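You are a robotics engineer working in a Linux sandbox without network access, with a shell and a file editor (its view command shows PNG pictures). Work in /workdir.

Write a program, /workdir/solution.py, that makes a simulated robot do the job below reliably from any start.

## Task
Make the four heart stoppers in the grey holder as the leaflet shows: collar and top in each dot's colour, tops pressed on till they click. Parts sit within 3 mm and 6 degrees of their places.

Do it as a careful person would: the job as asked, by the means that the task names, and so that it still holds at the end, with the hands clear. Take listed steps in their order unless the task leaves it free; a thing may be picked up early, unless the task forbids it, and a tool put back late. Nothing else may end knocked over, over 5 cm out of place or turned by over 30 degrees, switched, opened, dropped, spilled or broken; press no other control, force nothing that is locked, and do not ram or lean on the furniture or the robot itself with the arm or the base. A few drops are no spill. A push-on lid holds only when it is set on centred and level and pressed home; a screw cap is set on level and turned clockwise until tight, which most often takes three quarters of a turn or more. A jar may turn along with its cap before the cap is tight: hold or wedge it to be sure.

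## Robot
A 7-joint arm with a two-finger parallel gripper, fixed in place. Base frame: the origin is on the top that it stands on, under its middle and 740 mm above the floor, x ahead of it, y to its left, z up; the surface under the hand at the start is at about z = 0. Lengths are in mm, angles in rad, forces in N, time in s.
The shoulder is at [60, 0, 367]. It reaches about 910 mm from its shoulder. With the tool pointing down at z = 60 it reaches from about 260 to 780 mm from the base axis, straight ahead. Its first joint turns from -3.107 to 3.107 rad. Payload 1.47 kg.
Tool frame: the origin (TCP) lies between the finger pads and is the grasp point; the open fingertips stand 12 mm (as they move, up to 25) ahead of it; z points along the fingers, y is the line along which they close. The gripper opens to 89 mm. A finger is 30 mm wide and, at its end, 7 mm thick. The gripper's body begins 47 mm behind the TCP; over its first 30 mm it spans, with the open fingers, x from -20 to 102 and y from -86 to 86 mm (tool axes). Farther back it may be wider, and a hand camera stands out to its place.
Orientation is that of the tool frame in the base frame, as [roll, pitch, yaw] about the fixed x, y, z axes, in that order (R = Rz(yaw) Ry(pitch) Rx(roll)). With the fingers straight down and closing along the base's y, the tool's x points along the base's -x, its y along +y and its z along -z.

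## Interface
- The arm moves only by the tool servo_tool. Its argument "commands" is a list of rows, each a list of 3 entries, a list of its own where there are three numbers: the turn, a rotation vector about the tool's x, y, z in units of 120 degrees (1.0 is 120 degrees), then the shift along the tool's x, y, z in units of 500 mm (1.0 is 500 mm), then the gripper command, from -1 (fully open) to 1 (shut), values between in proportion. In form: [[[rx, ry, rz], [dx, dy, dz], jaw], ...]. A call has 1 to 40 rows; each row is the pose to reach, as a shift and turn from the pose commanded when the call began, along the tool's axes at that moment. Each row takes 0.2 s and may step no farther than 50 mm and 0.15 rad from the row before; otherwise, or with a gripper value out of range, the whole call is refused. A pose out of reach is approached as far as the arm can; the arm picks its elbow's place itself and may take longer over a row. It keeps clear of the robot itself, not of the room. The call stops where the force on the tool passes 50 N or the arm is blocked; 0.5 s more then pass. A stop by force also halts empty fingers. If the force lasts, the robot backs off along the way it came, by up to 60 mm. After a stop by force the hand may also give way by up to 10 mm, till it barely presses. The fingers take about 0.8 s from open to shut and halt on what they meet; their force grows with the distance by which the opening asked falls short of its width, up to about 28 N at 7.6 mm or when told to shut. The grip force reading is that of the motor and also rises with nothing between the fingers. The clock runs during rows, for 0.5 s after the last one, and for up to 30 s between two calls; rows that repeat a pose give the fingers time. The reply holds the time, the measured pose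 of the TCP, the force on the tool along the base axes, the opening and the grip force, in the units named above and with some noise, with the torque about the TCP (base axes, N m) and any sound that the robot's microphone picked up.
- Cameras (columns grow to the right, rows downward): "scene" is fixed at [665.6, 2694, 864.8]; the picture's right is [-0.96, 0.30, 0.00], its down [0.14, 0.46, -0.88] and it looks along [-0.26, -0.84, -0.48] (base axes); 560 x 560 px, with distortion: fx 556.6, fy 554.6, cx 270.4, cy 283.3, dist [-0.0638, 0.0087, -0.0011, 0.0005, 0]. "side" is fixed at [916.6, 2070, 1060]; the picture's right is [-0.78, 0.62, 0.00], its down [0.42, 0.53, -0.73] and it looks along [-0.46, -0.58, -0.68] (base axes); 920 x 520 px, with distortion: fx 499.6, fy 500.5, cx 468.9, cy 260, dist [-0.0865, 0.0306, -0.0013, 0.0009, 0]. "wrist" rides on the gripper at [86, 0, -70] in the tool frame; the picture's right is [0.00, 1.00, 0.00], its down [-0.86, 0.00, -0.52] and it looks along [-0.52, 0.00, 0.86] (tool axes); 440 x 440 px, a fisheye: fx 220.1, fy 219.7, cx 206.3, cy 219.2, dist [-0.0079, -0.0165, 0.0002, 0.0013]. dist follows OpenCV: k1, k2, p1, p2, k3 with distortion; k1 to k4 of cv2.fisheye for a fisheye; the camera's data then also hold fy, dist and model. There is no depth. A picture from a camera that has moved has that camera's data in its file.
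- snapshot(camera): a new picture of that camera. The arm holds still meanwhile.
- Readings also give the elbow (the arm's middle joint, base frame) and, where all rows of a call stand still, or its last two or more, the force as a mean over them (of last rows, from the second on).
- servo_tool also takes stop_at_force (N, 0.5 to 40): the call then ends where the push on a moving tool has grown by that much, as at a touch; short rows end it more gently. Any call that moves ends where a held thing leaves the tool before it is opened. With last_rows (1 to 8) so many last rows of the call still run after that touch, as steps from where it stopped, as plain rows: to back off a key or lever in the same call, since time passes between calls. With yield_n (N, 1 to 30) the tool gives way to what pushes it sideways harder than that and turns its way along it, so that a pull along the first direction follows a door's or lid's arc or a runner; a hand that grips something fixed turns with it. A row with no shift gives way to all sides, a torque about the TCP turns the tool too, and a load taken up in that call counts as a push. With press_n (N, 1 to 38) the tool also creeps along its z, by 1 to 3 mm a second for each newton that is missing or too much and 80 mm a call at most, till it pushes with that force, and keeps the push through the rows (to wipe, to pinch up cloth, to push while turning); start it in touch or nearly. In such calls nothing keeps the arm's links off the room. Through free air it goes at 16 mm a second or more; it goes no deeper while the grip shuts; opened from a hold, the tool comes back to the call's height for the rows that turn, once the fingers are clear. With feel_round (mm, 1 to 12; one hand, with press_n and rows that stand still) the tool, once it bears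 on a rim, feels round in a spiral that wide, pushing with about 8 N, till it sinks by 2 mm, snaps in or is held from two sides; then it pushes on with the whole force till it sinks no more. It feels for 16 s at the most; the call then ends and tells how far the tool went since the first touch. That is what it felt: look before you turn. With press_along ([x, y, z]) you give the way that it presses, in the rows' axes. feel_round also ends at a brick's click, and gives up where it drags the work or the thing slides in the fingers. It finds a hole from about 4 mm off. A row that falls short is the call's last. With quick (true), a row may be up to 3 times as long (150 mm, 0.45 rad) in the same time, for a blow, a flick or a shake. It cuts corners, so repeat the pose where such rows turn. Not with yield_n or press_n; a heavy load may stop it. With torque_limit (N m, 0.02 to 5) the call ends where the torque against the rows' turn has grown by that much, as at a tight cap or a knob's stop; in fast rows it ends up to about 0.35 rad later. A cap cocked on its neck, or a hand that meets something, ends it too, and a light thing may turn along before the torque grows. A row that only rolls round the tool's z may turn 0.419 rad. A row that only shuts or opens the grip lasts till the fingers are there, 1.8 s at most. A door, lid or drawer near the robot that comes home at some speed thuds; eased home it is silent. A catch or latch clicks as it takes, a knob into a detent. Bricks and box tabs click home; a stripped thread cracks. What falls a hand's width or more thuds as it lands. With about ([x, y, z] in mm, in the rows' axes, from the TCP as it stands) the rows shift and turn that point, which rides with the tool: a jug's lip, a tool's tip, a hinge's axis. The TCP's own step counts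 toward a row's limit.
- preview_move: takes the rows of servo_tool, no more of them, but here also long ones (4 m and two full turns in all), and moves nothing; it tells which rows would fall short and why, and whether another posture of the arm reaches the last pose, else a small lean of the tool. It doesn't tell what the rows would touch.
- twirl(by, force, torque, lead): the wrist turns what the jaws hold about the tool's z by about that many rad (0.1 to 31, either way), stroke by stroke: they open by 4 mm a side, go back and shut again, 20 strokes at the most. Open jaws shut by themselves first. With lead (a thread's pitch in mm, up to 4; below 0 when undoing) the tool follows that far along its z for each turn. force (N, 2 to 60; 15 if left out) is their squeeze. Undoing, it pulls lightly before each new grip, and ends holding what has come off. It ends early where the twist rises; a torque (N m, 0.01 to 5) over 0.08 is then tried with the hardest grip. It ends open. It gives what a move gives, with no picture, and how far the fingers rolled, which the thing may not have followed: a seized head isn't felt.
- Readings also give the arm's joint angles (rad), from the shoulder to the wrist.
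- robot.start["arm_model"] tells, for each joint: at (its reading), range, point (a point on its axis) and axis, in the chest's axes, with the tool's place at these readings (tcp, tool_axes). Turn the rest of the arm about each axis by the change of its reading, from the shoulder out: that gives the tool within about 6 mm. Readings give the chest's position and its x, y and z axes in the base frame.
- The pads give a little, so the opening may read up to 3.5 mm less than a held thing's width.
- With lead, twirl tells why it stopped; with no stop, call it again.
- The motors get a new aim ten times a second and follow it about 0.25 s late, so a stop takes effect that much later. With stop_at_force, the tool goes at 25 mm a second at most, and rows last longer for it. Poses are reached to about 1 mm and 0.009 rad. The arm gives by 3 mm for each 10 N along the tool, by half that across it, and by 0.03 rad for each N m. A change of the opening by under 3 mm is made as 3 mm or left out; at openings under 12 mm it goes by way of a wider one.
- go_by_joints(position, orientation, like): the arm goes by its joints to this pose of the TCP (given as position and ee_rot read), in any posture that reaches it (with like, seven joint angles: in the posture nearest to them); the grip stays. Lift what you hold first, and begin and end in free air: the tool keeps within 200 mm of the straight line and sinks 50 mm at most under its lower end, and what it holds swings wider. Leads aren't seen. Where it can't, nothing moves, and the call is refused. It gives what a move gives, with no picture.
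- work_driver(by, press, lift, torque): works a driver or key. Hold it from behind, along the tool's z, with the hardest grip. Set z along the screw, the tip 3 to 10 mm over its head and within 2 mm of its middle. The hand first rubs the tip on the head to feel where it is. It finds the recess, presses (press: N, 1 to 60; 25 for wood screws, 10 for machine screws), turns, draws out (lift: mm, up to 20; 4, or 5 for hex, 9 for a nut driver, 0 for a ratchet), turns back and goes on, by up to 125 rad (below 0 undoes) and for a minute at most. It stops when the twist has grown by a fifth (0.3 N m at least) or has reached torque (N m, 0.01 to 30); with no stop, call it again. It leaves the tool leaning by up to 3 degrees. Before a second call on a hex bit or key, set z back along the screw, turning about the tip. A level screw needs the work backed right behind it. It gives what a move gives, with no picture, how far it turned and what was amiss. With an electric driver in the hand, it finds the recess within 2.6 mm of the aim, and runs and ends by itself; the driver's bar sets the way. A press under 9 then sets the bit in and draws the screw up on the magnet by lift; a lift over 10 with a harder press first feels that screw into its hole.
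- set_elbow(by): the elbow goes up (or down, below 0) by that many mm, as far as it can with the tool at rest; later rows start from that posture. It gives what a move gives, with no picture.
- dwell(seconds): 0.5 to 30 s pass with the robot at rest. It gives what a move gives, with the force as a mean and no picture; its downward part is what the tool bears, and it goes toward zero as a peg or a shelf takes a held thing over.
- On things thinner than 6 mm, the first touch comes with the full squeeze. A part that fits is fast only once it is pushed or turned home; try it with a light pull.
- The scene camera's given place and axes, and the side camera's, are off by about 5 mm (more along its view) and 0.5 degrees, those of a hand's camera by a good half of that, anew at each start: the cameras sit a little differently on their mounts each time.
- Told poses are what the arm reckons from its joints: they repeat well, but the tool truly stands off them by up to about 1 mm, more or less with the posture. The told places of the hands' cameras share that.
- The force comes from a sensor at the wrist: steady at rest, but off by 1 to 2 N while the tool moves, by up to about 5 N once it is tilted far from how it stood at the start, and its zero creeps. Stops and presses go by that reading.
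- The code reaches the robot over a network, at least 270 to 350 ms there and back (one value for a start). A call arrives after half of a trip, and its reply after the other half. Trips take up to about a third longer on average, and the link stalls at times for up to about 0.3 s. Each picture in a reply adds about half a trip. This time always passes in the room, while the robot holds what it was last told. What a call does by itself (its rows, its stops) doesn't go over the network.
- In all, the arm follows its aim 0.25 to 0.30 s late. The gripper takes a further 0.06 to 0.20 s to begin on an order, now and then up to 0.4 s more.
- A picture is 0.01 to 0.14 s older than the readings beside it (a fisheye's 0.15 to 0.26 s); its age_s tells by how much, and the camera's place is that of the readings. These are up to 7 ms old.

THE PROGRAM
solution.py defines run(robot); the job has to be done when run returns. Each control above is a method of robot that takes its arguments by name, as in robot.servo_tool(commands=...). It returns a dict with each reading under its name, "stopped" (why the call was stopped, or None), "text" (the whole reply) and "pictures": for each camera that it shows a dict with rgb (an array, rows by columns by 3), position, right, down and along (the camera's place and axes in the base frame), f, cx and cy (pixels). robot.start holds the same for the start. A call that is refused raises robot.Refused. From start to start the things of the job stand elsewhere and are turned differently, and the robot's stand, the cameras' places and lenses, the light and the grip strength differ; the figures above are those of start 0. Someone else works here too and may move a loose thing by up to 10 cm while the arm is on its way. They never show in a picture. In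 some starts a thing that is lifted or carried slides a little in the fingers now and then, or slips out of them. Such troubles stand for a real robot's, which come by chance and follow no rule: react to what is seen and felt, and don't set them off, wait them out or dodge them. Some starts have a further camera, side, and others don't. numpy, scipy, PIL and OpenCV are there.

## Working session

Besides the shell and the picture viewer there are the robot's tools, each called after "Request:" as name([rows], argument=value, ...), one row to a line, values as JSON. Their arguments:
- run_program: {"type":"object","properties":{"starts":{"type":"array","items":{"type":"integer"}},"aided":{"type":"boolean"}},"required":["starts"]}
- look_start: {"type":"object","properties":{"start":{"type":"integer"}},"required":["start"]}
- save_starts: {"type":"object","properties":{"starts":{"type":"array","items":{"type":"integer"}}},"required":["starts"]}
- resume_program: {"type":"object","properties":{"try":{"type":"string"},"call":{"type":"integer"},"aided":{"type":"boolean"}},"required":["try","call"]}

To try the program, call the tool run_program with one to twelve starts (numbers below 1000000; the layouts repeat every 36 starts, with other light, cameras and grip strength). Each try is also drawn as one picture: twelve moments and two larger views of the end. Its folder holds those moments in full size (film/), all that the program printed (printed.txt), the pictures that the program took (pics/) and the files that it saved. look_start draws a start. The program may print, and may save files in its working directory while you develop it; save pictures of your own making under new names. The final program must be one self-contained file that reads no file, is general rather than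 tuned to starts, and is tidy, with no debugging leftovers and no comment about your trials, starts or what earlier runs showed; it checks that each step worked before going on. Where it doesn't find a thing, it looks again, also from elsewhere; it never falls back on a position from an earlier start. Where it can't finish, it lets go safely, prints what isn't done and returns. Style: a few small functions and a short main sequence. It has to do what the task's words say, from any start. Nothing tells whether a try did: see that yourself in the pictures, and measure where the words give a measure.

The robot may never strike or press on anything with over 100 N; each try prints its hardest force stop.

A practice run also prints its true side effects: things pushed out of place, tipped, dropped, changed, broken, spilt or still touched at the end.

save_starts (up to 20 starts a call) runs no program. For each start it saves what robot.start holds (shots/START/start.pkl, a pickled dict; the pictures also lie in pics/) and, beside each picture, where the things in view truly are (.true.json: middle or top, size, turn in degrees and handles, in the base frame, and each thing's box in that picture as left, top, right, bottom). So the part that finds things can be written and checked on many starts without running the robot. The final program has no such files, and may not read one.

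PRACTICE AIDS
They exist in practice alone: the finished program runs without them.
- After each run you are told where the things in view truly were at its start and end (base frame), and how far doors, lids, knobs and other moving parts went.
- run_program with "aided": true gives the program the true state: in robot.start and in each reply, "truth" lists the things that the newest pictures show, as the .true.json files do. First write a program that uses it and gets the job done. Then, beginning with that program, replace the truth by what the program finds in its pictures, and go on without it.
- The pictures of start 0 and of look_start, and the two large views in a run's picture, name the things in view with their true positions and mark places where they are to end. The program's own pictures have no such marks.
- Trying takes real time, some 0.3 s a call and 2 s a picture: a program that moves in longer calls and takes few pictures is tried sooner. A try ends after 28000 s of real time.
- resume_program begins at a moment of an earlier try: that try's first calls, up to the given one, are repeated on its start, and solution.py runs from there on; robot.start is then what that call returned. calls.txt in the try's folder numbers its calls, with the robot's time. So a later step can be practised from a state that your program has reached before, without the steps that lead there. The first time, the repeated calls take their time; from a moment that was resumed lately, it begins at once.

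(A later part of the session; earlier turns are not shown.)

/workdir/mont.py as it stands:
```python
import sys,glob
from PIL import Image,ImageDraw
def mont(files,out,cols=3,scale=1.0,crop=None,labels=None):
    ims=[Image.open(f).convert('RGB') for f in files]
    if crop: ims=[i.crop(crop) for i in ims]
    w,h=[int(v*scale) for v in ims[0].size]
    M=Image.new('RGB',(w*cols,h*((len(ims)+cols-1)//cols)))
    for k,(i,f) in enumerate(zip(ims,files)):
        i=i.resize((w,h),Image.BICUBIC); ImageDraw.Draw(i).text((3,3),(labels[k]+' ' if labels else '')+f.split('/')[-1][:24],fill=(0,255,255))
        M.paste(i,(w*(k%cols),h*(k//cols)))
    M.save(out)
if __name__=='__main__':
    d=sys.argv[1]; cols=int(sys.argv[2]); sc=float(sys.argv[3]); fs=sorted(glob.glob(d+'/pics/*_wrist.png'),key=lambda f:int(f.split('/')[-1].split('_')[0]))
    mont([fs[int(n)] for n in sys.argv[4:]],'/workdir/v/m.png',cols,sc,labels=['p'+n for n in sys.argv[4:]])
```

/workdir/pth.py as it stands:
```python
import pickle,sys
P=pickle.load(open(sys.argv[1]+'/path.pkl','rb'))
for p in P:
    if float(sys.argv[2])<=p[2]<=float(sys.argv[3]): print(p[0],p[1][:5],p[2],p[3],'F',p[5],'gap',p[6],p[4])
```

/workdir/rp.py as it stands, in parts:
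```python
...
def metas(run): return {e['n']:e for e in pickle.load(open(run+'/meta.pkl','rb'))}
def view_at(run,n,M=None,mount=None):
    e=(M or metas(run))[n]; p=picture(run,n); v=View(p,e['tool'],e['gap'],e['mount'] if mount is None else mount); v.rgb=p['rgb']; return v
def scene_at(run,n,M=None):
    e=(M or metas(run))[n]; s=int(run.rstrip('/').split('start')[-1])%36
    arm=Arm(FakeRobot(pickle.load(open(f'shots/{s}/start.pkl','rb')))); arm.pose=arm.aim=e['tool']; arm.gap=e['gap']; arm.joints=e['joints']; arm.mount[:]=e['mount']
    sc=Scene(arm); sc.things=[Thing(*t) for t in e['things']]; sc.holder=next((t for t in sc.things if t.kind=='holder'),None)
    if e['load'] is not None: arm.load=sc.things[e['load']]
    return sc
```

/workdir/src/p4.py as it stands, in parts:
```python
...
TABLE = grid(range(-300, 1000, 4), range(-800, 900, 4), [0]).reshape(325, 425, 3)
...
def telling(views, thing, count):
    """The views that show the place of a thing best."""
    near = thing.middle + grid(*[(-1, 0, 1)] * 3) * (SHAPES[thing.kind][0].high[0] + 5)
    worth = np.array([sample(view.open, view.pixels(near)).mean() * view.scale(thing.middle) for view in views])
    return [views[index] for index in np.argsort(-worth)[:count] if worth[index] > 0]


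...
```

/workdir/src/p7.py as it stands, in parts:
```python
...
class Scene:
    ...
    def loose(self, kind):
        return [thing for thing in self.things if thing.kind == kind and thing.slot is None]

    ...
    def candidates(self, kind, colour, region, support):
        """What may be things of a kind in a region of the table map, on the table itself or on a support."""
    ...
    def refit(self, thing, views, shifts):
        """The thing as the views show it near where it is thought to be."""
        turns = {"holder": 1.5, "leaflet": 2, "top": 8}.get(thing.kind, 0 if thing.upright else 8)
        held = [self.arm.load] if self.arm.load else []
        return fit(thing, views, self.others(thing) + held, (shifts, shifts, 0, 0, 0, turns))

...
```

Request:
run_program(starts=[142,143,120,172,150,157], aided=true)

```text
start 142: the program ran to its end; ended at 1110 s after 449 calls; force stops 0; side effects: none; picture: runs/030_start142/film.png
truly, at the start (base frame, mm): stopper holder middle [214.0, 285.0, 20.0], turned -102.0 degrees; steel stopper middle [93.0, 492.0, 36.0], turned -137.0 degrees; red collar middle [258.0, 663.0, 6.0], turned 147.0 degrees; steel stopper middle [179.0, 500.0, 36.0], turned -143.0 degrees; yellow collar middle [326.0, 221.0, 6.0], turned 5.0 degrees; steel stopper middle [237.0, 479.0, 36.0], turned 168.0 degrees; teal collar middle [200.0, 588.0, 6.0], turned -174.0 degrees; steel stopper middle [83.0, 418.0, 36.0], turned 39.0 degrees; purple collar middle [463.0, 605.0, 6.0], turned 6.0 degrees; red heart top middle [357.0, 41.0, 25.0], turned -53.0 degrees; yellow heart top middle [314.0, -53.0, 10.0], turned 0.0 degrees; teal heart top middle [287.0, 17.0, 26.0], turned -144.0 degrees; purple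 heart top middle [328.0, 197.0, 18.0], turned -24.0 degrees; stopper leaflet middle [520.0, 281.0, 133.0], turned -93.0 degrees; drilled block middle [343.0, 515.0, 19.0], turned -90.0 degrees; peg board middle [286.0, 69.0, 14.0], turned -92.0 degrees
truly, at the end (base frame, mm): stopper holder middle [214.0, 285.0, 20.0], turned -102.0 degrees; steel stopper middle [240.0, 374.0, 42.0], turned -163.0 degrees; red collar middle [240.0, 374.0, 60.0], turned 61.0 degrees; steel stopper middle [200.0, 192.0, 42.0], turned -171.0 degrees; yellow collar middle [227.0, 313.0, 60.0], turned 23.0 degrees; steel stopper middle [213.0, 252.0, 42.0], turned 109.0 degrees; teal collar middle [213.0, 253.0, 60.0], turned -127.0 degrees; steel stopper middle [227.0, 313.0, 42.0], turned 12.0 degrees; purple collar middle [200.0, 192.0, 60.0], turned -112.0 degrees; red heart top middle [240.0, 374.0, 91.0], turned -102.0 degrees; yellow heart top middle [227.0, 313.0, 91.0], turned -102.0 degrees; teal heart top middle [213.0, 253.0, 91.0], turned -102.0 degrees; purple heart top middle [200.0, 192.0, 91.0], turned -103.0 degrees; stopper leaflet middle [520.0, 281.0, 133.0], turned -93.0 degrees; drilled block middle [343.0, 515.0, 19.0], turned -90.0 degrees; peg board middle [287.0, 69.0, 14.0], turned -92.0 degrees
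All four heart stoppers are made.
real 768 wait 385 cpu 173 pics 128 clock 1109.4 MB 595 leaflet still

start 143: the program ran to its end; ended at 977 s after 411 calls; force stops 0; side effects: none; picture: runs/030_start143/film.png
truly, at the start (base frame, mm): stopper holder middle [451.0, -306.0, 20.0], turned 168.0 degrees; steel stopper middle [642.0, -167.0, 36.0], turned -99.0 degrees; red collar middle [408.0, -420.0, 6.0], turned -137.0 degrees; steel stopper middle [644.0, -309.0, 13.0], turned 31.0 degrees; yellow collar middle [755.0, -393.0, 6.0], turned 40.0 degrees; steel stopper middle [800.0, -314.0, 36.0], turned -57.0 degrees; teal collar middle [479.0, -135.0, 6.0], turned 146.0 degrees; steel stopper middle [480.0, -432.0, 36.0], turned 6.0 degrees; purple collar middle [365.0, -205.0, 6.0], turned -1.0 degrees; red heart top middle [118.0, -438.0, 10.0], turned -38.0 degrees; yellow heart top middle [338.0, -446.0, 10.0], turned 160.0 degrees; teal heart top middle [170.0, -244.0, 26.0], turned -134.0 degrees; purple heart top middle [248.0, -209.0, 26.0], turned -10.0 degrees; peg board middle [202.0, -230.0, 14.0], turned -173.0 degrees; stopper leaflet middle [450.0, -582.0, 133.0], turned 180.0 degrees
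truly, at the end (base frame, mm): stopper holder middle [451.0, -306.0, 20.0], turned 168.0 degrees; steel stopper middle [540.0, -331.0, 42.0], turned -109.0 degrees; red collar middle [541.0, -331.0, 60.0], turned -133.0 degrees; steel stopper middle [358.0, -291.0, 42.0], turned -33.0 degrees; yellow collar middle [480.0, -317.0, 60.0], turned 104.0 degrees; steel stopper middle [419.0, -304.0, 42.0], turned 173.0 degrees; teal collar middle [419.0, -305.0, 60.0], turned 105.0 degrees; steel stopper middle [480.0, -317.0, 42.0], turned -6.0 degrees; purple collar middle [359.0, -291.0, 60.0], turned -89.0 degrees; red heart top middle [540.0, -331.0, 91.0], turned -12.0 degrees; yellow heart top middle [480.0, -317.0, 91.0], turned 168.0 degrees; teal heart top middle [419.0, -304.0, 91.0], turned -12.0 degrees; purple heart top middle [358.0, -291.0, 91.0], turned -12.0 degrees; peg board middle [202.0, -230.0, 14.0], turned -173.0 degrees; stopper leaflet middle [450.0, -582.0, 133.0], turned 180.0 degrees
All four heart stoppers are made.
real 685 wait 357 cpu 138 pics 119 clock 976.5 MB 420 leaflet still

start 120: the program ran to its end; ended at 1154 s after 460 calls; force stops 0; side effects: none; picture: runs/030_start120/film.png
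truly, at the start (base frame, mm): stopper holder middle [382.0, 117.0, 20.0], turned -127.0 degrees; steel stopper middle [470.0, 443.0, 36.0], turned -8.0 degrees; red collar middle [464.0, 282.0, 6.0], turned 77.0 degrees; steel stopper middle [521.0, 230.0, 36.0], turned 6.0 degrees; yellow collar middle [408.0, 428.0, 6.0], turned -158.0 degrees; steel stopper middle [536.0, 334.0, 36.0], turned -45.0 degrees; teal collar middle [481.0, 67.0, 6.0], turned -101.0 degrees; steel stopper middle [325.0, 300.0, 36.0], turned -150.0 degrees; purple collar middle [310.0, 170.0, 6.0], turned -70.0 degrees; red heart top middle [211.0, -46.0, 26.0], turned -26.0 degrees; yellow heart top middle [427.0, -45.0, 10.0], turned 176.0 degrees; teal heart top middle [180.0, -192.0, 10.0], turned -140.0 degrees; purple heart top middle [320.0, -159.0, 10.0], turned 155.0 degrees; peg board middle [227.0, -46.0, 14.0], turned -149.0 degrees; drilled block middle [607.0, 192.0, 19.0], turned -135.0 degrees
truly, at the end (base frame, mm): stopper holder middle [382.0, 117.0, 20.0], turned -127.0 degrees; steel stopper middle [406.0, 138.0, 42.0], turned 0.0 degrees; red collar middle [444.0, 187.0, 60.0], turned 85.0 degrees; steel stopper middle [331.0, 39.0, 42.0], turned 44.0 degrees; yellow collar middle [405.0, 137.0, 60.0], turned -165.0 degrees; steel stopper middle [443.0, 187.0, 42.0], turned -67.0 degrees; teal collar middle [367.0, 89.0, 60.0], turned -94.0 degrees; steel stopper middle [368.0, 89.0, 42.0], turned -172.0 degrees; purple collar middle [331.0, 39.0, 60.0], turned -123.0 degrees; red heart top middle [443.0, 187.0, 91.0], turned 53.0 degrees; yellow heart top middle [406.0, 138.0, 91.0], turned -127.0 degrees; teal heart top middle [367.0, 89.0, 91.0], turned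 53.0 degrees; purple heart top middle [331.0, 39.0, 91.0], turned -127.0 degrees; drilled block middle [607.0, 192.0, 19.0], turned -135.0 degrees; peg board middle [227.0, -46.0, 14.0], turned -149.0 degrees; stopper leaflet middle [592.0, -86.0, 133.0], turned -136.0 degrees
All four heart stoppers are made.
real 969 wait 383 cpu 308 pics 134 clock 1153.8 MB 528 leaflet still

start 172: the program ran to its end; ended at 1307 s after 486 calls; force stops 0; side effects: none; picture: runs/030_start172/film.png
truly, at the start (base frame, mm): stopper holder middle [196.0, 400.0, 20.0], turned -2.0 degrees; steel stopper middle [342.0, 322.0, 36.0], turned 40.0 degrees; red collar middle [427.0, 287.0, 6.0], turned 120.0 degrees; steel stopper middle [181.0, 593.0, 36.0], turned 174.0 degrees; yellow collar middle [182.0, 525.0, 6.0], turned -107.0 degrees; steel stopper middle [87.0, 513.0, 36.0], turned -42.0 degrees; teal collar middle [398.0, 691.0, 6.0], turned 168.0 degrees; steel stopper middle [417.0, 401.0, 36.0], turned -3.0 degrees; purple collar middle [251.0, 214.0, 6.0], turned -166.0 degrees; red heart top middle [280.0, -16.0, 18.0], turned 60.0 degrees; yellow heart top middle [313.0, 107.0, 26.0], turned 146.0 degrees; teal heart top middle [431.0, 3.0, 10.0], turned 77.0 degrees; purple heart top middle [448.0, 274.0, 18.0], turned 118.0 degrees; stopper leaflet middle [584.0, 335.0, 133.0], turned -90.0 degrees; peg board middle [291.0, 75.0, 14.0], turned -122.0 degrees; drilled block middle [393.0, 565.0, 19.0], turned -90.0 degrees
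truly, at the end (base frame, mm): stopper holder middle [196.0, 400.0, 20.0], turned -2.0 degrees; steel stopper middle [290.0, 403.0, 42.0], turned 41.0 degrees; red collar middle [103.0, 408.0, 60.0], turned 90.0 degrees; steel stopper middle [166.0, 406.0, 42.0], turned 173.0 degrees; yellow collar middle [167.0, 406.0, 60.0], turned -138.0 degrees; steel stopper middle [103.0, 407.0, 42.0], turned -44.0 degrees; teal collar middle [226.0, 405.0, 60.0], turned 46.0 degrees; steel stopper middle [227.0, 404.0, 42.0], turned -4.0 degrees; purple collar middle [290.0, 403.0, 60.0], turned -167.0 degrees; red heart top middle [103.0, 407.0, 91.0], turned 178.0 degrees; yellow heart top middle [166.0, 406.0, 91.0], turned 178.0 degrees; teal heart top middle [227.0, 404.0, 91.0], turned -2.0 degrees; purple heart top middle [290.0, 403.0, 91.0], turned 179.0 degrees; peg board middle [291.0, 75.0, 14.0], turned -122.0 degrees; stopper leaflet middle [584.0, 335.0, 133.0], turned -90.0 degrees; drilled block middle [393.0, 565.0, 19.0], turned -90.0 degrees
Setback: the red collar could not be gripped
All four heart stoppers are made.
real 1025 wait 427 cpu 327 pics 154 clock 1306.3 MB 404 leaflet still

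start 150: the program ran to its end; ended at 1456 s after 578 calls; force stops 0; side effects: none; picture: runs/030_start150/film.png
truly, at the start (base frame, mm): stopper holder middle [418.0, 14.0, 20.0], turned 30.0 degrees; steel stopper middle [512.0, 206.0, 36.0], turned -34.0 degrees; red collar middle [268.0, 102.0, 6.0], turned -153.0 degrees; steel stopper middle [656.0, 194.0, 36.0], turned -179.0 degrees; yellow collar middle [386.0, 292.0, 6.0], turned 107.0 degrees; steel stopper middle [558.0, 339.0, 36.0], turned 161.0 degrees; teal collar middle [365.0, 181.0, 6.0], turned 110.0 degrees; steel stopper middle [276.0, 225.0, 36.0], turned -141.0 degrees; purple collar middle [472.0, 292.0, 6.0], turned 56.0 degrees; red heart top middle [286.0, -151.0, 20.0], turned 45.0 degrees; yellow heart top middle [287.0, 129.0, 15.0], turned -86.0 degrees; teal heart top middle [163.0, -90.0, 41.0], turned -123.0 degrees; purple heart top middle [182.0, -234.0, 10.0], turned -50.0 degrees; stopper leaflet middle [599.0, -138.0, 133.0], turned -132.0 degrees; drilled block middle [607.0, 122.0, 19.0], turned -135.0 degrees; peg board middle [223.0, -97.0, 14.0], turned -138.0 degrees
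truly, at the end (base frame, mm): stopper holder middle [418.0, 14.0, 20.0], turned 30.0 degrees; steel stopper middle [495.0, 65.0, 42.0], turned -48.0 degrees; red collar middle [335.0, -30.0, 60.0], turned 162.0 degrees; steel stopper middle [335.0, -29.0, 42.0], turned 136.0 degrees; yellow collar middle [388.0, 3.0, 60.0], turned 63.0 degrees; steel stopper middle [441.0, 34.0, 42.0], turned 131.0 degrees; teal collar middle [441.0, 34.0, 60.0], turned 71.0 degrees; steel stopper middle [388.0, 2.0, 42.0], turned 173.0 degrees; purple collar middle [495.0, 65.0, 60.0], turned -3.0 degrees; red heart top middle [335.0, -29.0, 91.0], turned 30.0 degrees; yellow heart top middle [388.0, 2.0, 91.0], turned -149.0 degrees; teal heart top middle [441.0, 34.0, 91.0], turned -152.0 degrees; purple heart top middle [495.0, 65.0, 91.0], turned 31.0 degrees; stopper leaflet middle [599.0, -138.0, 133.0], turned -132.0 degrees; drilled block middle [607.0, 122.0, 19.0], turned -135.0 degrees; peg board middle [223.0, -97.0, 14.0], turned -138.0 degrees
Setback: the stopper left the fingers
Setback: the teal top is no longer where it was
Setback: the teal top is no longer where it was
All four heart stoppers are made.
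real 1246 wait 496 cpu 470 pics 188 clock 1455.8 MB 433 leaflet still

start 157: the program ran to its end; ended at 1603 s after 643 calls; force stops 0; side effects: none; picture: runs/030_start157/film.png
truly, at the start (base frame, mm): stopper holder middle [181.0, 369.0, 20.0], turned -93.0 degrees; steel stopper middle [324.0, 491.0, 13.0], turned 8.0 degrees; red collar middle [219.0, 576.0, 6.0], turned 148.0 degrees; steel stopper middle [296.0, 664.0, 36.0], turned 5.0 degrees; yellow collar middle [79.0, 484.0, 6.0], turned 11.0 degrees; steel stopper middle [331.0, 728.0, 36.0], turned 122.0 degrees; teal collar middle [93.0, 330.0, 6.0], turned 115.0 degrees; steel stopper middle [407.0, 589.0, 36.0], turned -91.0 degrees; purple collar middle [35.0, 603.0, 6.0], turned -111.0 degrees; red heart top middle [343.0, 169.0, 10.0], turned -7.0 degrees; yellow heart top middle [285.0, 417.0, 10.0], turned -8.0 degrees; teal heart top middle [355.0, 76.0, 10.0], turned -74.0 degrees; purple heart top middle [355.0, 422.0, 10.0], turned -82.0 degrees; drilled block middle [313.0, 576.0, 19.0], turned -87.0 degrees; stopper leaflet middle [482.0, 350.0, 133.0], turned -90.0 degrees; peg board middle [218.0, 115.0, 14.0], turned -90.0 degrees
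truly, at the end (base frame, mm): stopper holder middle [181.0, 369.0, 20.0], turned -93.0 degrees; steel stopper middle [182.0, 276.0, 42.0], turned -48.0 degrees; red collar middle [192.0, 462.0, 60.0], turned 145.0 degrees; steel stopper middle [188.0, 399.0, 42.0], turned -25.0 degrees; yellow collar middle [188.0, 399.0, 60.0], turned -20.0 degrees; steel stopper middle [186.0, 338.0, 42.0], turned -27.0 degrees; teal collar middle [186.0, 339.0, 60.0], turned 37.0 degrees; steel stopper middle [192.0, 461.0, 42.0], turned -137.0 degrees; purple collar middle [183.0, 276.0, 60.0], turned -68.0 degrees; red heart top middle [192.0, 461.0, 91.0], turned 87.0 degrees; yellow heart top middle [188.0, 399.0, 91.0], turned 87.0 degrees; teal heart top middle [186.0, 338.0, 91.0], turned 87.0 degrees; purple heart top middle [182.0, 276.0, 91.0], turned 87.0 degrees; stopper leaflet middle [482.0, 350.0, 133.0], turned -90.0 degrees; peg board middle [218.0, 115.0, 14.0], turned -90.0 degrees; drilled block middle [313.0, 576.0, 19.0], turned -87.0 degrees
Setback: the stopper left the fingers
Setback: the yellow top could not be gripped
Setback: the yellow top could not be gripped
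Setback: the yellow top could not be gripped
All four heart stoppers are made.
real 1204 wait 537 cpu 395 pics 201 clock 1602.6 MB 467 leaflet still
```

```bash
cd /workdir; grep -n -i "teal top\|top teal\|teal heart\|SETBACK\|TRUTH moved" runs/030_start150/log.txt | cut -c1-220 | head -50; echo; echo ======; grep -n -i "yellow top\|top yellow\|yellow heart\|SETBACK\|TRUTH moved\|out of reach\|blocked" runs/030_start157/log.txt | cut -c1-240 | head -70
```

```text
18:[166s p24]   find top teal ['[162.6 -90.4  40.5] l0 0.75']
43:[276s p33] SETBACK the stopper left the fingers
63:[423s p54]   find top teal ['[162.8 -91.1  40.5] l0 0.76']
186:[895s p106]   find top teal []
187:[895s p106] SETBACK the teal top is no longer where it was
197:[939s p119]   sits teal top 2 False teal top [441.3  37.   86.5] lean 0 sure 0.16/1118 ERR [278.3 127.   45.5] tilt 0 dyaw -31 by [-0.   2.5 -4. ]
205:[1032s p129]   find top teal ['[162.8 -89.9  40.5] l0 0.64']
242:[1166s p145]   find top teal []
243:[1166s p145] SETBACK the teal top is no longer where it was
251:[1212s p158]   sits teal top 2 False teal top [441.2  37.2  86.5] lean 0 sure 0.15/1131 ERR [278.2 127.2  45.5] tilt 0 dyaw -34 by [-0.2  2.7 -4. ]
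257:[1276s p168]   find top teal ['[162.9 -90.2  40.5] l0 0.67']
260:[1324s p172]   find top teal ['[163.3 -89.2  40.5] l0 0.61']
261:[1324s p172]   study teal top [163.  -90.2  40.5] lean 0 sure 0.67/569 ERR [-0.  -0.2 -0.5] tilt 0 dyaw 0
262:[1324s p172] PICK teal top [163.  -90.2  40.5] cost 12.3 width 18/28 tilt 60 [ 0.4  0.1  0.1  2.7 -0.4  1.3 -0.2]
263:[1343s p173]   refit teal top [163.4 -89.4  40.5] lean 0 sure 0.74/261 ERR [ 0.4  0.6 -0.5] tilt 0 dyaw -3 by [0.5 0.8 0. ]
264:[1343s p173]   refit teal top [162.8 -90.3  40.5] lean 0 sure 0.68/636 ERR [-0.2 -0.3 -0.5] tilt 0 dyaw -3 by [-0.6 -0.9  0. ]
265:[1347s p174]   refit teal top [163.1 -90.8  40.5] lean 0 sure 0.86/267 ERR [ 0.1 -0.8 -0.5] tilt 0 dyaw -2 by [ 0.3 -0.5  0. ]
266:[1347s p174]   refit teal top [163.1 -90.2  40.5] lean 0 sure 0.77/821 ERR [ 0.1 -0.2 -0.5] tilt 0 dyaw -2 by [-0.   0.6  0. ]
269:[1361s p175]   load teal top [441.3  35.2 185.9] lean 0 sure 0.67/569 ERR [ 0.3  0.2 -0.1] tilt 0 dyaw 0 by [-0.1 -0.  -0. ]
271:[1365s p176]   load teal top [442.3  35.3 136.9] lean 0 sure 0.67/569 ERR [ 0.3  0.3 -0.1] tilt 0 dyaw 0 by [-0.5 -0.  -0.3]
276:[1383s p177]   refit teal top [441.7  34.5  90.5] lean 0 sure 0.86/325 ERR [ 0.7  0.5 -0.5] tilt 0 dyaw -2 by [-0.7  0.3  0. ]
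297:[1450s p188]   sits teal top 2 True teal top [440.7  34.   90.4] lean 0 sure 0.78/1202 ERR [-0.3 -0.  -0.6] tilt 0 dyaw 0 by [-0.8 -0.3 -0.1]

======
17:[61s p17]   find top yellow ['[285.5 417.6  11. ] l91 0.96']
49:[226s p31] SETBACK the stopper left the fingers
51:[234s p32]    TRUTH moved yellow heart top [285.0, 417.0, 10.0] -> [270.0, 411.0, 10.0] 93
52:[234s p32]    TRUTH moved purple heart top [355.0, 422.0, 10.0] -> [371.0, 425.0, 19.0] 69
70:[275s p44]   find top yellow ['[270.7 411.5  11.2] l91 0.93']
98:[443s p59]   find top yellow ['[270.4 411.7  11.8] l92 0.82']
99:[443s p59]   study yellow top [270.4 411.7  11.7] lean 92 sure 0.93/935 ERR [0.4 0.7 1.7] tilt 93 dyaw 1
100:[443s p59] PICK yellow top [270.4 411.7  11.7] cost 9.3 width 48/66 tilt 42 [ 0.8  0.3 -0.   2.5  1.5  0.7  0.6]
101:[454s p60]   refit yellow top [272.2 409.1  11.7] lean 92 sure 0.85/265 ERR [ 2.2 -1.9  1.7] tilt 93 dyaw 1 by [ 1.9 -2.6  0. ]
102:[454s p60]   refit yellow top [270.6 411.6  11.7] lean 92 sure 0.77/792 ERR [0.6 0.6 1.7] tilt 93 dyaw 1 by [-1.7  2.5  0. ]
104:[458s p61]   refit yellow top [272.3 407.1  11.7] lean 92 sure 0.79/329 ERR [ 2.3 -3.9  1.7] tilt 93 dyaw 1 by [ 1.7 -4.5  0. ]
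105:[458s p61]   refit yellow top [270.8 411.2  11.7] lean 92 sure 0.68/1110 ERR [0.8 0.2 1.7] tilt 93 dyaw 1 by [-1.5  4.1  0. ]
106:[475s p61] SETBACK the yellow top could not be gripped
126:[528s p74]   find top yellow ['[268.7 410.3  11.7] l91 0.96']
131:[564s p76]   find top yellow ['[268.6 410.   11.8] l90 0.92']
132:[564s p76]   study yellow top [268.9 410.5  10.8] lean 93 sure 0.96/917 ERR [0.9 0.5 0.8] tilt 93 dyaw 2
133:[564s p76] PICK yellow top [268.9 410.5  10.8] cost 9.6 width 48/66 tilt 23 [ 1.   0.2 -0.1  2.5  1.1  0.4  1.2]
134:[577s p77]   refit yellow top [269.4 409.3  10.8] lean 93 sure 0.82/263 ERR [ 1.4 -0.7  0.8] tilt 93 dyaw 1 by [ 0.4 -1.2  0. ]
135:[577s p77]   refit yellow top [269.  409.8  10.8] lean 93 sure 0.81/848 ERR [ 1.  -0.2  0.8] tilt 93 dyaw 1 by [-0.3  0.6  0. ]
136:[581s p78]   refit yellow top [269.  409.1  10.8] lean 93 sure 0.85/327 ERR [ 1.  -0.9  0.8] tilt 93 dyaw 1 by [-0.  -0.7  0. ]
137:[581s p78]   refit yellow top [268.9 409.6  10.8] lean 93 sure 0.87/1057 ERR [ 0.9 -0.4  0.8] tilt 93 dyaw 1 by [-0.1  0.5  0. ]
139:[598s p78] SETBACK the yellow top could not be gripped
159:[647s p91]   find top yellow ['[266.2 410.3  10.1] l93 0.94']
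177:[771s p101]   find top yellow ['[265.1 409.7  10.2] l91 0.93']
178:[771s p101]   study yellow top [265.2 409.7  10.3] lean 91 sure 0.94/935 ERR [-0.8  0.7  0.3] tilt 93 dyaw -1
179:[771s p101] PICK yellow top [265.2 409.7  10.3] cost 10.7 width 48/66 tilt 11 [ 1.3  0.3 -0.3  2.4  0.6  0.4  1.8]
180:[782s p102]   refit yellow top [266.4 410.8  10.3] lean 91 sure 0.75/278 ERR [0.4 1.8 0.3] tilt 93 dyaw 2 by [1.2 1.1 0. ]
181:[782s p102]   refit yellow top [265.4 409.9  10.3] lean 91 sure 0.89/1023 ERR [-0.6  0.9  0.3] tilt 93 dyaw -1 by [-1.1 -0.9  0. ]
182:[785s p103]   refit yellow top [266.2 410.   10.3] lean 91 sure 0.76/335 ERR [0.2 1.  0.3] tilt 93 dyaw 1 by [0.8 0.2 0. ]
183:[785s p103]   refit yellow top [266.3 410.3  10.3] lean 91 sure 0.87/1104 ERR [0.3 1.3 0.3] tilt 93 dyaw 1 by [0.  0.2 0. ]
184:[802s p103] SETBACK the yellow top could not be gripped
204:[891s p120]   find top yellow ['[265.1 410.8  11.8] l93 0.91']
214:[951s p123]    TRUTH moved yellow heart top [265.0, 410.0, 10.0] -> [264.0, 406.0, 10.0] 93
230:[1025s p133]   find top yellow ['[264.1 406.4  10.8] l92 0.98']
231:[1025s p133]   study yellow top [264.6 406.3  10.8] lean 92 sure 0.91/1035 ERR [0.6 0.3 0.8] tilt 93 dyaw -0
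232:[1025s p133] PICK yellow top [264.6 406.3  10.8] cost 7.6 width 48/66 tilt 42 [ 0.8  0.2 -0.1  2.6  1.6  0.7 -2.6]
233:[1043s p134]   refit yellow top [264.9 405.6  10.8] lean 92 sure 0.85/244 ERR [ 0.9 -0.4  0.8] tilt 93 dyaw 0 by [ 0.3 -0.6  0. ]
234:[1043s p134]   refit yellow top [264.6 406.2  10.8] lean 92 sure 0.92/821 ERR [0.6 0.2 0.8] tilt 93 dyaw -1 by [-0.3  0.6  0. ]
235:[1047s p135]   refit yellow top [264.4 405.3  10.8] lean 92 sure 1.00/253 ERR [ 0.4 -0.7  0.8] tilt 93 dyaw -0 by [-0.2 -1.   0. ]
236:[1047s p135]   refit yellow top [264.6 405.6  10.8] lean 92 sure 0.96/797 ERR [ 0.6 -0.4  0.8] tilt 93 dyaw -1 by [0.2 0.3 0. ]
240:[1079s p137]   refit yellow top [306.9 256.7  24.5] lean 0 sure 0.81/361 ERR [-0.1  0.7 -0.5] tilt 0 dyaw 0 by [-1.3  0.2  0. ]
241:[1079s p137]   refit yellow top [307.  256.6  24.5] lean 0 sure 0.81/361 ERR [-0.   0.6 -0.5] tilt 0 dyaw -0 by [ 0.1 -0.   0. ]
352:[1481s p185]   find top yellow ['[306.6 256.4  24.5] l0 0.89']
353:[1481s p185]   study yellow top [306.5 256.4  24.5] lean 0 sure 0.91/1035 ERR [-0.5  0.4 -0.5] tilt 0 dyaw 0
354:[1481s p185] PICK yellow top [306.5 256.4  24.5] cost 1.9 width 18/36 tilt 0 [ 0.9  0.  -0.1  2.7  0.   0.5  0.8]
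355:[1491s p186]   refit yellow top [305.6 256.   24.5] lean 0 sure 0.99/155 ERR [-1.4 -0.  -0.5] tilt 0 dyaw -1 by [-1.  -0.5  0. ]
356:[1491s p186]   refit yellow top [306.2 255.9  24.5] lean 0 sure 0.95/775 ERR [-0.8 -0.1 -0.5] tilt 0 dyaw -0 by [ 0.7 -0.   0. ]
357:[1495s p187]   refit yellow top [304.8 256.1  24.5] lean 0 sure 0.94/191 ERR [-2.2  0.1 -0.5] tilt 0 dyaw -0 by [-1.5  0.1  0. ]
358:[1495s p187]   refit yellow top [305.9 255.9  24.5] lean 0 sure 0.99/776 ERR [-1.1 -0.1 -0.5] tilt 0 dyaw 0 by [ 1.1 -0.2  0. ]
361:[1508s p188]   load yellow top [188.1 400.2 184.6] lean 0 sure 0.91/1035 ERR [-0.9 -0.8 -1.4] tilt 0 dyaw 0 by [0.  0.  0.5]
363:[1511s p189]   load yellow top [189.4 399.1 135.2] lean 0 sure 0.91/1035 ERR [ 0.4 -0.9 -1.8] tilt 0 dyaw 0 by [ 0.  -0.   1.5]
368:[1529s p190]   refit yellow top [188.5 397.7  90.5] lean 0 sure 0.67/150 ERR [ 0.5 -1.3 -0.5] tilt 0 dyaw 1 by [ 0. -2.  0.]
388:[1596s p201]   sits yellow top 1 True yellow top [188.6 398.5  91. ] lean 0 sure 0.77/1068 ERR [ 0.6 -0.5  0. ] tilt 0 dyaw 1 by [-0.1 -1.5  0.5]
```

```bash
cd /workdir; grep -n -B7 -A1 "could not be gripped" runs/030_start172/log.txt | cut -c1-240; for r in 142 143 120 172; do echo == $r; grep "TRUTH moved" runs/030_start$r/log.txt | cut -c1-200; done
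```

```text
127-[683s p76]   refit yellow collar [180.1 524.8   6. ] lean 0 sure 0.17/9 ERR [-1.9 -0.2  0. ] tilt 0 dyaw -73 by [-1.9 -0.5  0. ]
128-[693s p76]     servo_tool call 241 [165.4, 598.1, 38.5] F [0.2, -0.5, 0.5] gap 47.6 stopped in row 19: t []
129-[698s p77]   refit purple top [148.3 606.3  24.5] lean 0 sure 0.45/227 ERR [-0.7 -1.7 -0.5] tilt 0 dyaw 0 by [ 0.2 -1.8  0. ]
130-[698s p77]   refit purple top [148.3 606.3  24.5] lean 0 sure 0.45/227 ERR [-0.7 -1.7 -0.5] tilt 0 dyaw -0 by [-0. -0.  0.]
131-[698s p77] PICK red collar [426.2 286.8   6. ] cost 1.7 width 30/48 tilt 0 [ 0.8  0.3 -0.1  2.3  0.1  0.5 -1.7]
132-[708s p78]   refit red collar [426.3 286.7   6. ] lean 0 sure 0.96/154 ERR [-0.7 -0.3  0. ] tilt 0 dyaw 59 by [ 0.1 -0.1  0. ]
133-[712s p79]   refit red collar [426.1 286.6   6. ] lean 0 sure 1.00/191 ERR [-0.9 -0.4  0. ] tilt 0 dyaw 59 by [-0.1 -0.   0. ]
134:[726s p79] SETBACK the red collar could not be gripped
135-[729s p79] SURVEY collar
== 142
== 143
== 120
== 172
```

```bash
cd /workdir; export OMP_NUM_THREADS=1; for t in "458 474" "581 597" "785 801"; do python pth.py runs/030_start157 $t | cut -c1-110; echo; done; python pth.py runs/030_start172 712 727 | cut -c1-110; grep "find collar red" runs/030_start172/log.txt; python mont.py runs/030_start157 3 1.2 61 78 103 135 58 59; cp v/m.png v/m1.png; python mont.py runs/030_start150 4 0.9 103 104 105 106 142 143 144 145 169 170 171 172
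```

```text
179 servo 463.8 [278.9, 392.1, 31.3] F [2.4, 1.3, 0.5] gap 66.3 [0.777, 0.613, 0.089, 2.292, 1.751, 0.607, 0.3
180 servo 470.0 [279.1, 392.3, 31.4] F [2.2, 1.0, 3.0] gap 55.8 [0.777, 0.613, 0.089, 2.292, 1.751, 0.609, 0.3
181 servo 471.8 [278.3, 391.7, 31.2] F [2.5, 1.2, 0.3] gap 66.3 [0.777, 0.611, 0.089, 2.295, 1.754, 0.609, 0.3

221 servo 581.2 [279.4, 379.9, 78.9] F [2.0, 0.7, 0.1] gap 65.5 [0.986, 0.396, 0.052, 2.4, 1.283, 0.298, 1.044
223 servo 586.9 [274.8, 392.6, 28.7] F [1.8, 0.9, 0.0] gap 65.5 [0.974, 0.581, 0.099, 2.279, 1.499, 0.246, 0.8
224 servo 593.1 [274.5, 392.6, 28.7] F [1.8, 0.8, 0.1] gap 55.4 [0.97, 0.581, 0.101, 2.279, 1.499, 0.251, 0.82
225 servo 594.7 [274.5, 392.6, 28.7] F [1.8, 0.9, 0.0] gap 65.9 [0.97, 0.581, 0.101, 2.279, 1.499, 0.251, 0.82

300 servo 785.3 [272.7, 388.5, 77.4] F [1.0, 0.8, -0.3] gap 66.3 [1.262, 0.412, -0.159, 2.388, 0.792, 0.291, 1
302 servo 790.8 [271.4, 395.2, 27.7] F [1.2, 0.8, -0.2] gap 66.3 [1.157, 0.581, -0.03, 2.302, 0.909, 0.206, 1.
303 servo 797.0 [271.4, 396.2, 30.9] F [0.0, 0.9, 6.7] gap 53.4 [1.161, 0.572, -0.031, 2.306, 0.906, 0.206, 1.
304 servo 799.3 [271.2, 396.7, 30.6] F [1.1, 0.8, -0.3] gap 65.5 [1.162, 0.574, -0.033, 2.302, 0.902, 0.211, 1

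250 servo 712.5 [426.7, 287.0, 76.0] F [-0.5, 0.0, -0.4] gap 48.4 [0.735, 0.473, -0.065, 2.25, 0.079, 0.424, -
252 servo 717.9 [426.1, 286.5, 26.0] F [-0.4, 0.2, 0.0] gap 48.4 [0.712, 0.616, -0.038, 2.218, 0.084, 0.312, -
253 servo 720.0 [426.0, 286.4, 26.0] F [-0.5, 0.2, 0.0] gap 0.0 [0.712, 0.616, -0.038, 2.218, 0.084, 0.312, -1
254 servo 722.1 [426.0, 286.4, 26.0] F [-0.5, 0.2, 0.0] gap 48.0 [0.712, 0.616, -0.038, 2.218, 0.084, 0.312, -
255 servo 725.5 [426.4, 286.0, 121.3] F [-0.6, -0.1, -0.2] gap 48.0 [0.714, 0.349, -0.051, 2.264, 0.038, 0.532
256 servo 726.9 [426.6, 286.4, 140.3] F [-0.5, 0.0, -0.5] gap 48.0 [0.712, 0.302, -0.051, 2.26, 0.031, 0.583, 
[68s p17]   find collar red ['[426.2 286.8   6. ] l0 0.77']
[775s p92]   find collar red ['[450.8 351.4   6. ] l0 1.08']
```

View /workdir/v/m1.png

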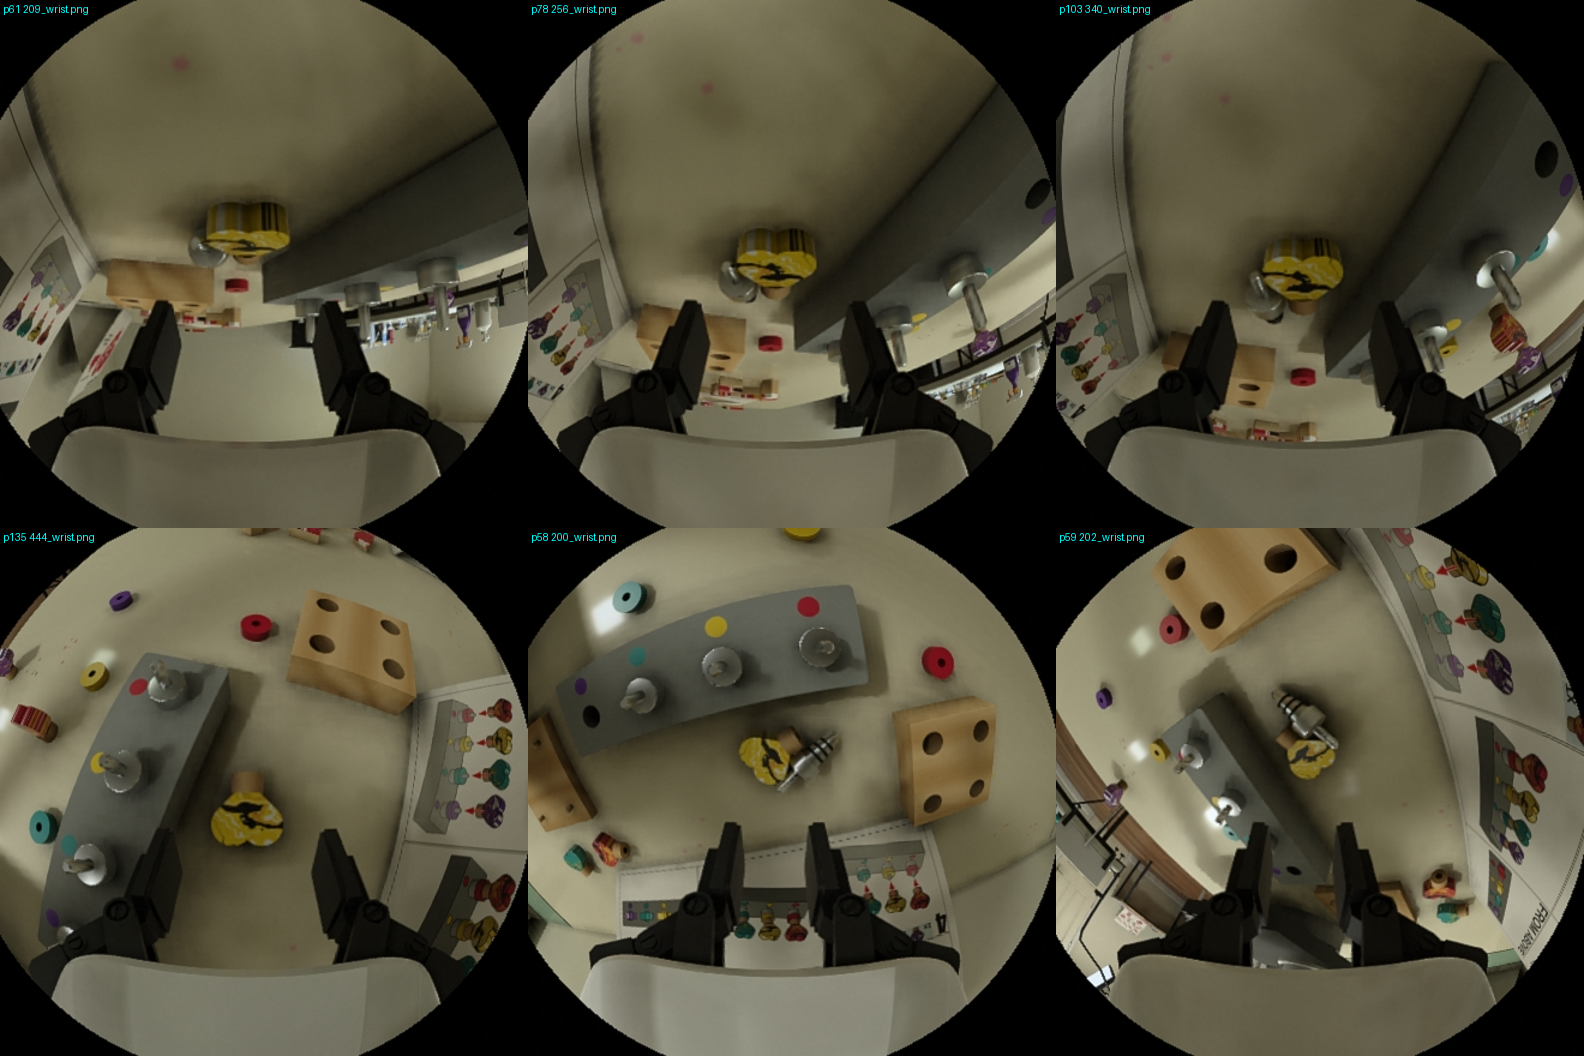

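```bash
cd /workdir; sed -n 30,232p runs/030_start157/log.txt | grep -i "find stopper\|PICK\|SETBACK\|SET DOWN\|PUT IN\|TRUTH\|clutter" | cut -c1-200
```

```text
[156s p24] PICK stopper [295.8 664.1  41. ] cost 1.9 width 26/44 tilt 0 [ 1.2  1.1  0.   0.9 -0.   1.2 -0.3]
[182s p26] PUT IN 1 [188.6 400.    8. ] tool tilt 0
[201s p29] PICK stopper [324.6 486.3  14.2] cost 9.3 width 26/44 tilt 57 [ 0.9  0.4 -0.1  2.4  2.1  0.8 -2.8]
[226s p31] SETBACK the stopper left the fingers
[234s p32]    TRUTH moved yellow heart top [285.0, 417.0, 10.0] -> [270.0, 411.0, 10.0] 93
[234s p32]    TRUTH moved purple heart top [355.0, 422.0, 10.0] -> [371.0, 425.0, 19.0] 69
[314s p46]   find stopper None ['[287.5 437.6  13.1] l77 0.90', '[331. 728.  36.] l0 0.61']
[314s p46] survey done: spots 166 clutter [[228, 896], [128, 896], [584, 416], [324, 896]] mount [ 0.6 -1.  -1.3] ('red', 'yellow', 'teal', 'purple')
[314s p46] PICK stopper [331. 728.  41.] cost 3.2 width 26/44 tilt 20 [ 1.2  1.   0.   1.2 -0.3  0.7 -2.5]
[365s p48] PUT IN 2 [185.4 337.9   8. ] tool tilt 20
[390s p53] PICK purple top [371.3 425.6  18.5] cost 11.4 width 18/28 tilt 8 [ 1.   0.3 -0.1  2.2  0.3  0.5  2.3]
[422s p55] SET DOWN [-108.  480.    0.] lean 0 tool tilt 60
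[443s p59] PICK yellow top [270.4 411.7  11.7] cost 9.3 width 48/66 tilt 42 [ 0.8  0.3 -0.   2.5  1.5  0.7  0.6]
[475s p61] SETBACK the yellow top could not be gripped
[528s p74]   find stopper None ['[286.3 436.8  13.1] l77 0.87']
[528s p74] survey done: spots 148 clutter [[228, 896], [124, 896], [-212, 896], [-196, 644], [324, 896]] mount [ 0.6 -1.  -1.3] ('red', 'yellow', 'teal', 'purple')
[564s p76] PICK yellow top [268.9 410.5  10.8] cost 9.6 width 48/66 tilt 23 [ 1.   0.2 -0.1  2.5  1.1  0.4  1.2]
[598s p78] SETBACK the yellow top could not be gripped
[647s p91]   find stopper None ['[284.3 437.3  13.1] l77 0.76']
[647s p91] survey done: spots 145 clutter [[228, 896], [128, 896], [312, 896]] mount [ 0.6 -1.  -1.3] ('red', 'yellow', 'teal', 'purple')
[689s p93] PICK red top [342.8 170.   10.4] cost 6.6 width 48/66 tilt 52 [-0.3  0.7 -0.1  2.5 -1.9 -1.  -0.1]
[734s p95] SET DOWN [ 52. 416.   0.] lean 0 tool tilt 40
[771s p101] PICK yellow top [265.2 409.7  10.3] cost 10.7 width 48/66 tilt 11 [ 1.3  0.3 -0.3  2.4  0.6  0.4  1.8]
[802s p103] SETBACK the yellow top could not be gripped
[891s p120]   find stopper None ['[280.2 453.1  13.1] l77 1.00']
[891s p120] survey done: spots 140 clutter [[228, 896], [124, 896], [-268, 852], [320, 896], [432, 500]] mount [ 0.6 -1.  -1.3] ('red', 'yellow', 'teal', 'purple')
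[891s p120] PICK stopper [281.  448.3  14.2] cost 18.7 width 26/44 tilt 47 [ 0.9  0.3 -0.1  2.5  1.9  0.6 -2.6]
[951s p122] SET DOWN [308. 320.   0.] lean 0 tool tilt 30
[951s p123]    TRUTH moved yellow heart top [265.0, 410.0, 10.0] -> [264.0, 406.0, 10.0] 93
[965s p124] PICK stopper [307.8 321.6  41. ] cost 2.4 width 26/44 tilt 10 [ 0.9  0.2  0.   2.3 -0.   0.8 -0.1]
[987s p126] PUT IN 3 [183.1 275.8   8. ] tool tilt 10
[1025s p133] PICK yellow top [264.6 406.3  10.8] cost 7.6 width 48/66 tilt 42 [ 0.8  0.2 -0.1  2.6  1.6  0.7 -2.6]
```

View /workdir/v/m.png

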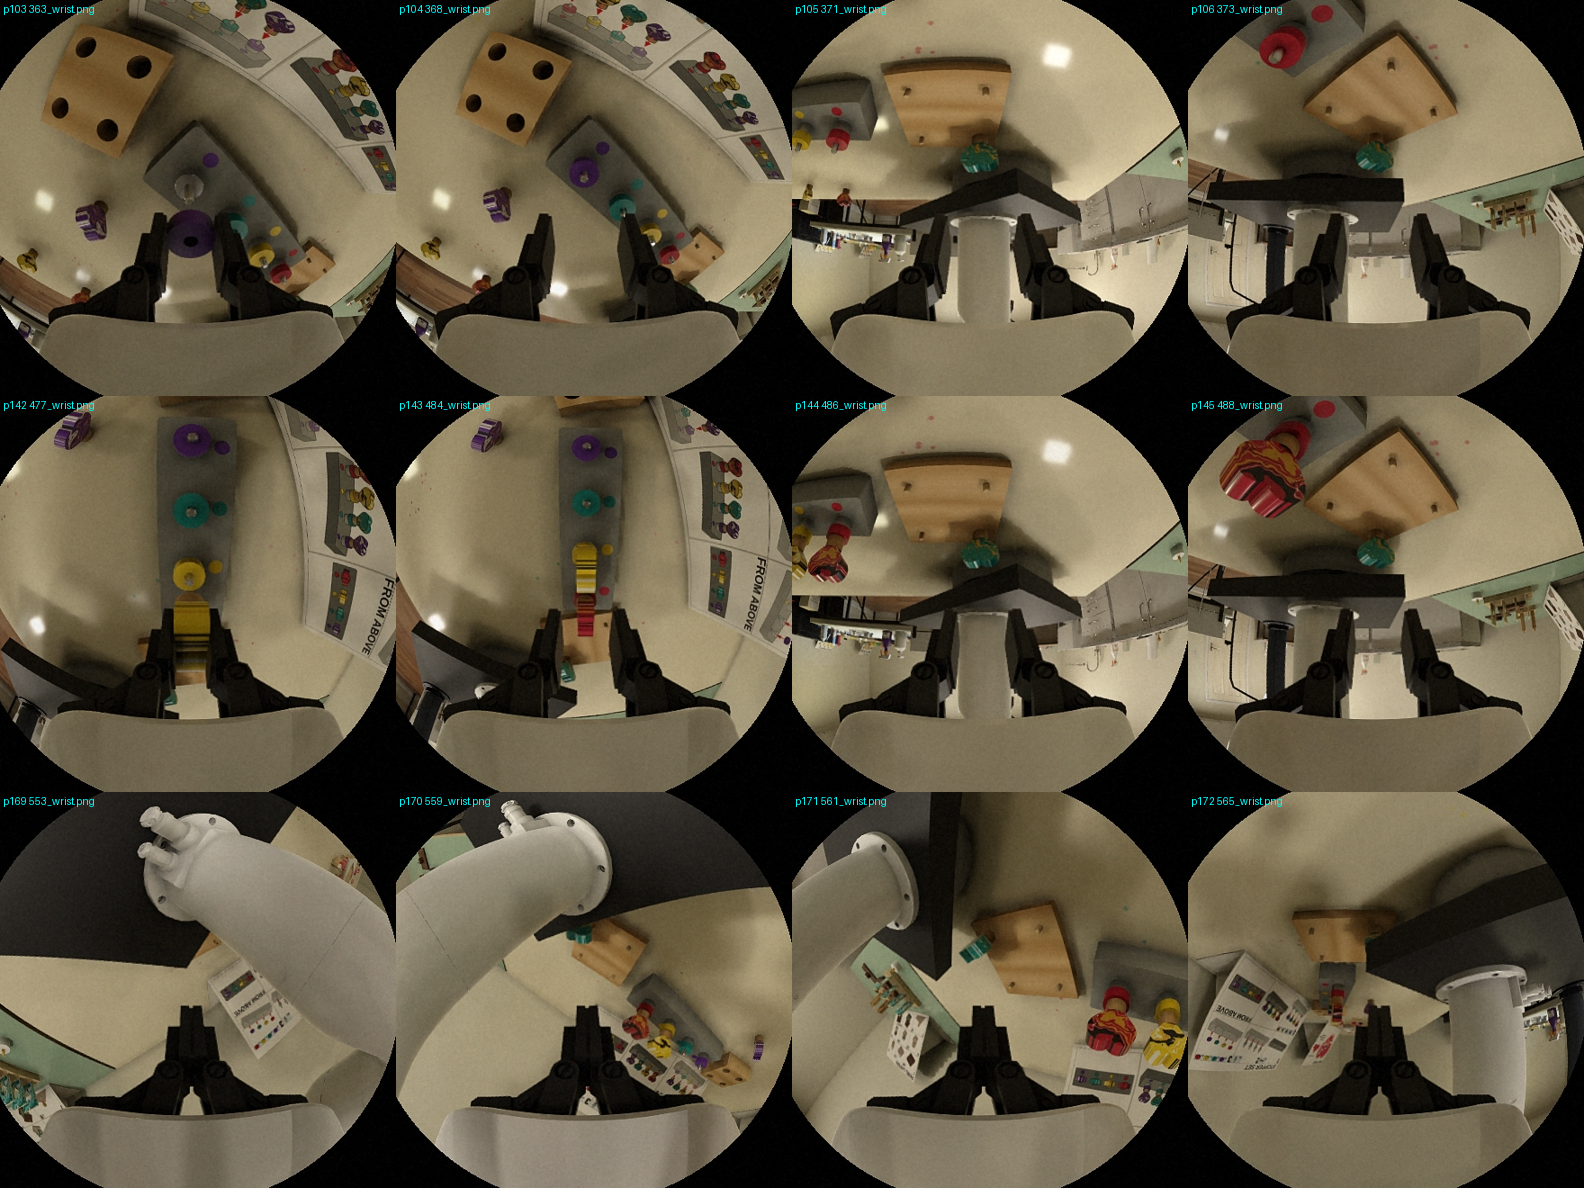

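```bash
cd /workdir; export OMP_NUM_THREADS=1 OPENBLAS_NUM_THREADS=1; cat > t63.py <<'EOF'
from rp import *
np.set_printoptions(precision=1,suppress=True)
run='runs/030_start150'; M=metas(run)
for ns in ([104,105,106],[143,144,145]):
    sc=scene_at(run,ns[-1],M); sc.views=[view_at(run,k,M) for k in ns]
    top=[t for t in sc.things if t.kind=='top' and t.colour=='teal'][0]; sc.things.remove(top)
    region=norm((TABLE-top.middle)[...,:2],axis=2)<40
    for sup in [None]+sc.loose('board'):
        print(ns,sup,[(t.middle,round(t.sureness,2)) for t in sc.candidates('top','teal',region,sup)][:3])
    r=sc.refit(top,telling(sc.views,top,4),5); print('refit',r.middle,r.sureness)
EOF
python t63.py
```

```text
[104, 105, 106] None []
[104, 105, 106] board [(array([162.6, -90. ,  40.5]), np.float64(0.66)), (array([162.6, -90.1,  40.5]), np.float64(0.66)), (array([165.9, -93.4,  43. ]), np.float64(0.48))]
refit [162.7 -89.9  40.5] 0.6652233089863614
[143, 144, 145] None []
[143, 144, 145] board [(array([162.8, -90.4,  40.5]), np.float64(0.68)), (array([162.9, -90.4,  40.5]), np.float64(0.68)), (array([165.1, -91.6,  43. ]), np.float64(0.51))]
refit [163.  -90.4  40.5] 0.6798529139594534
```

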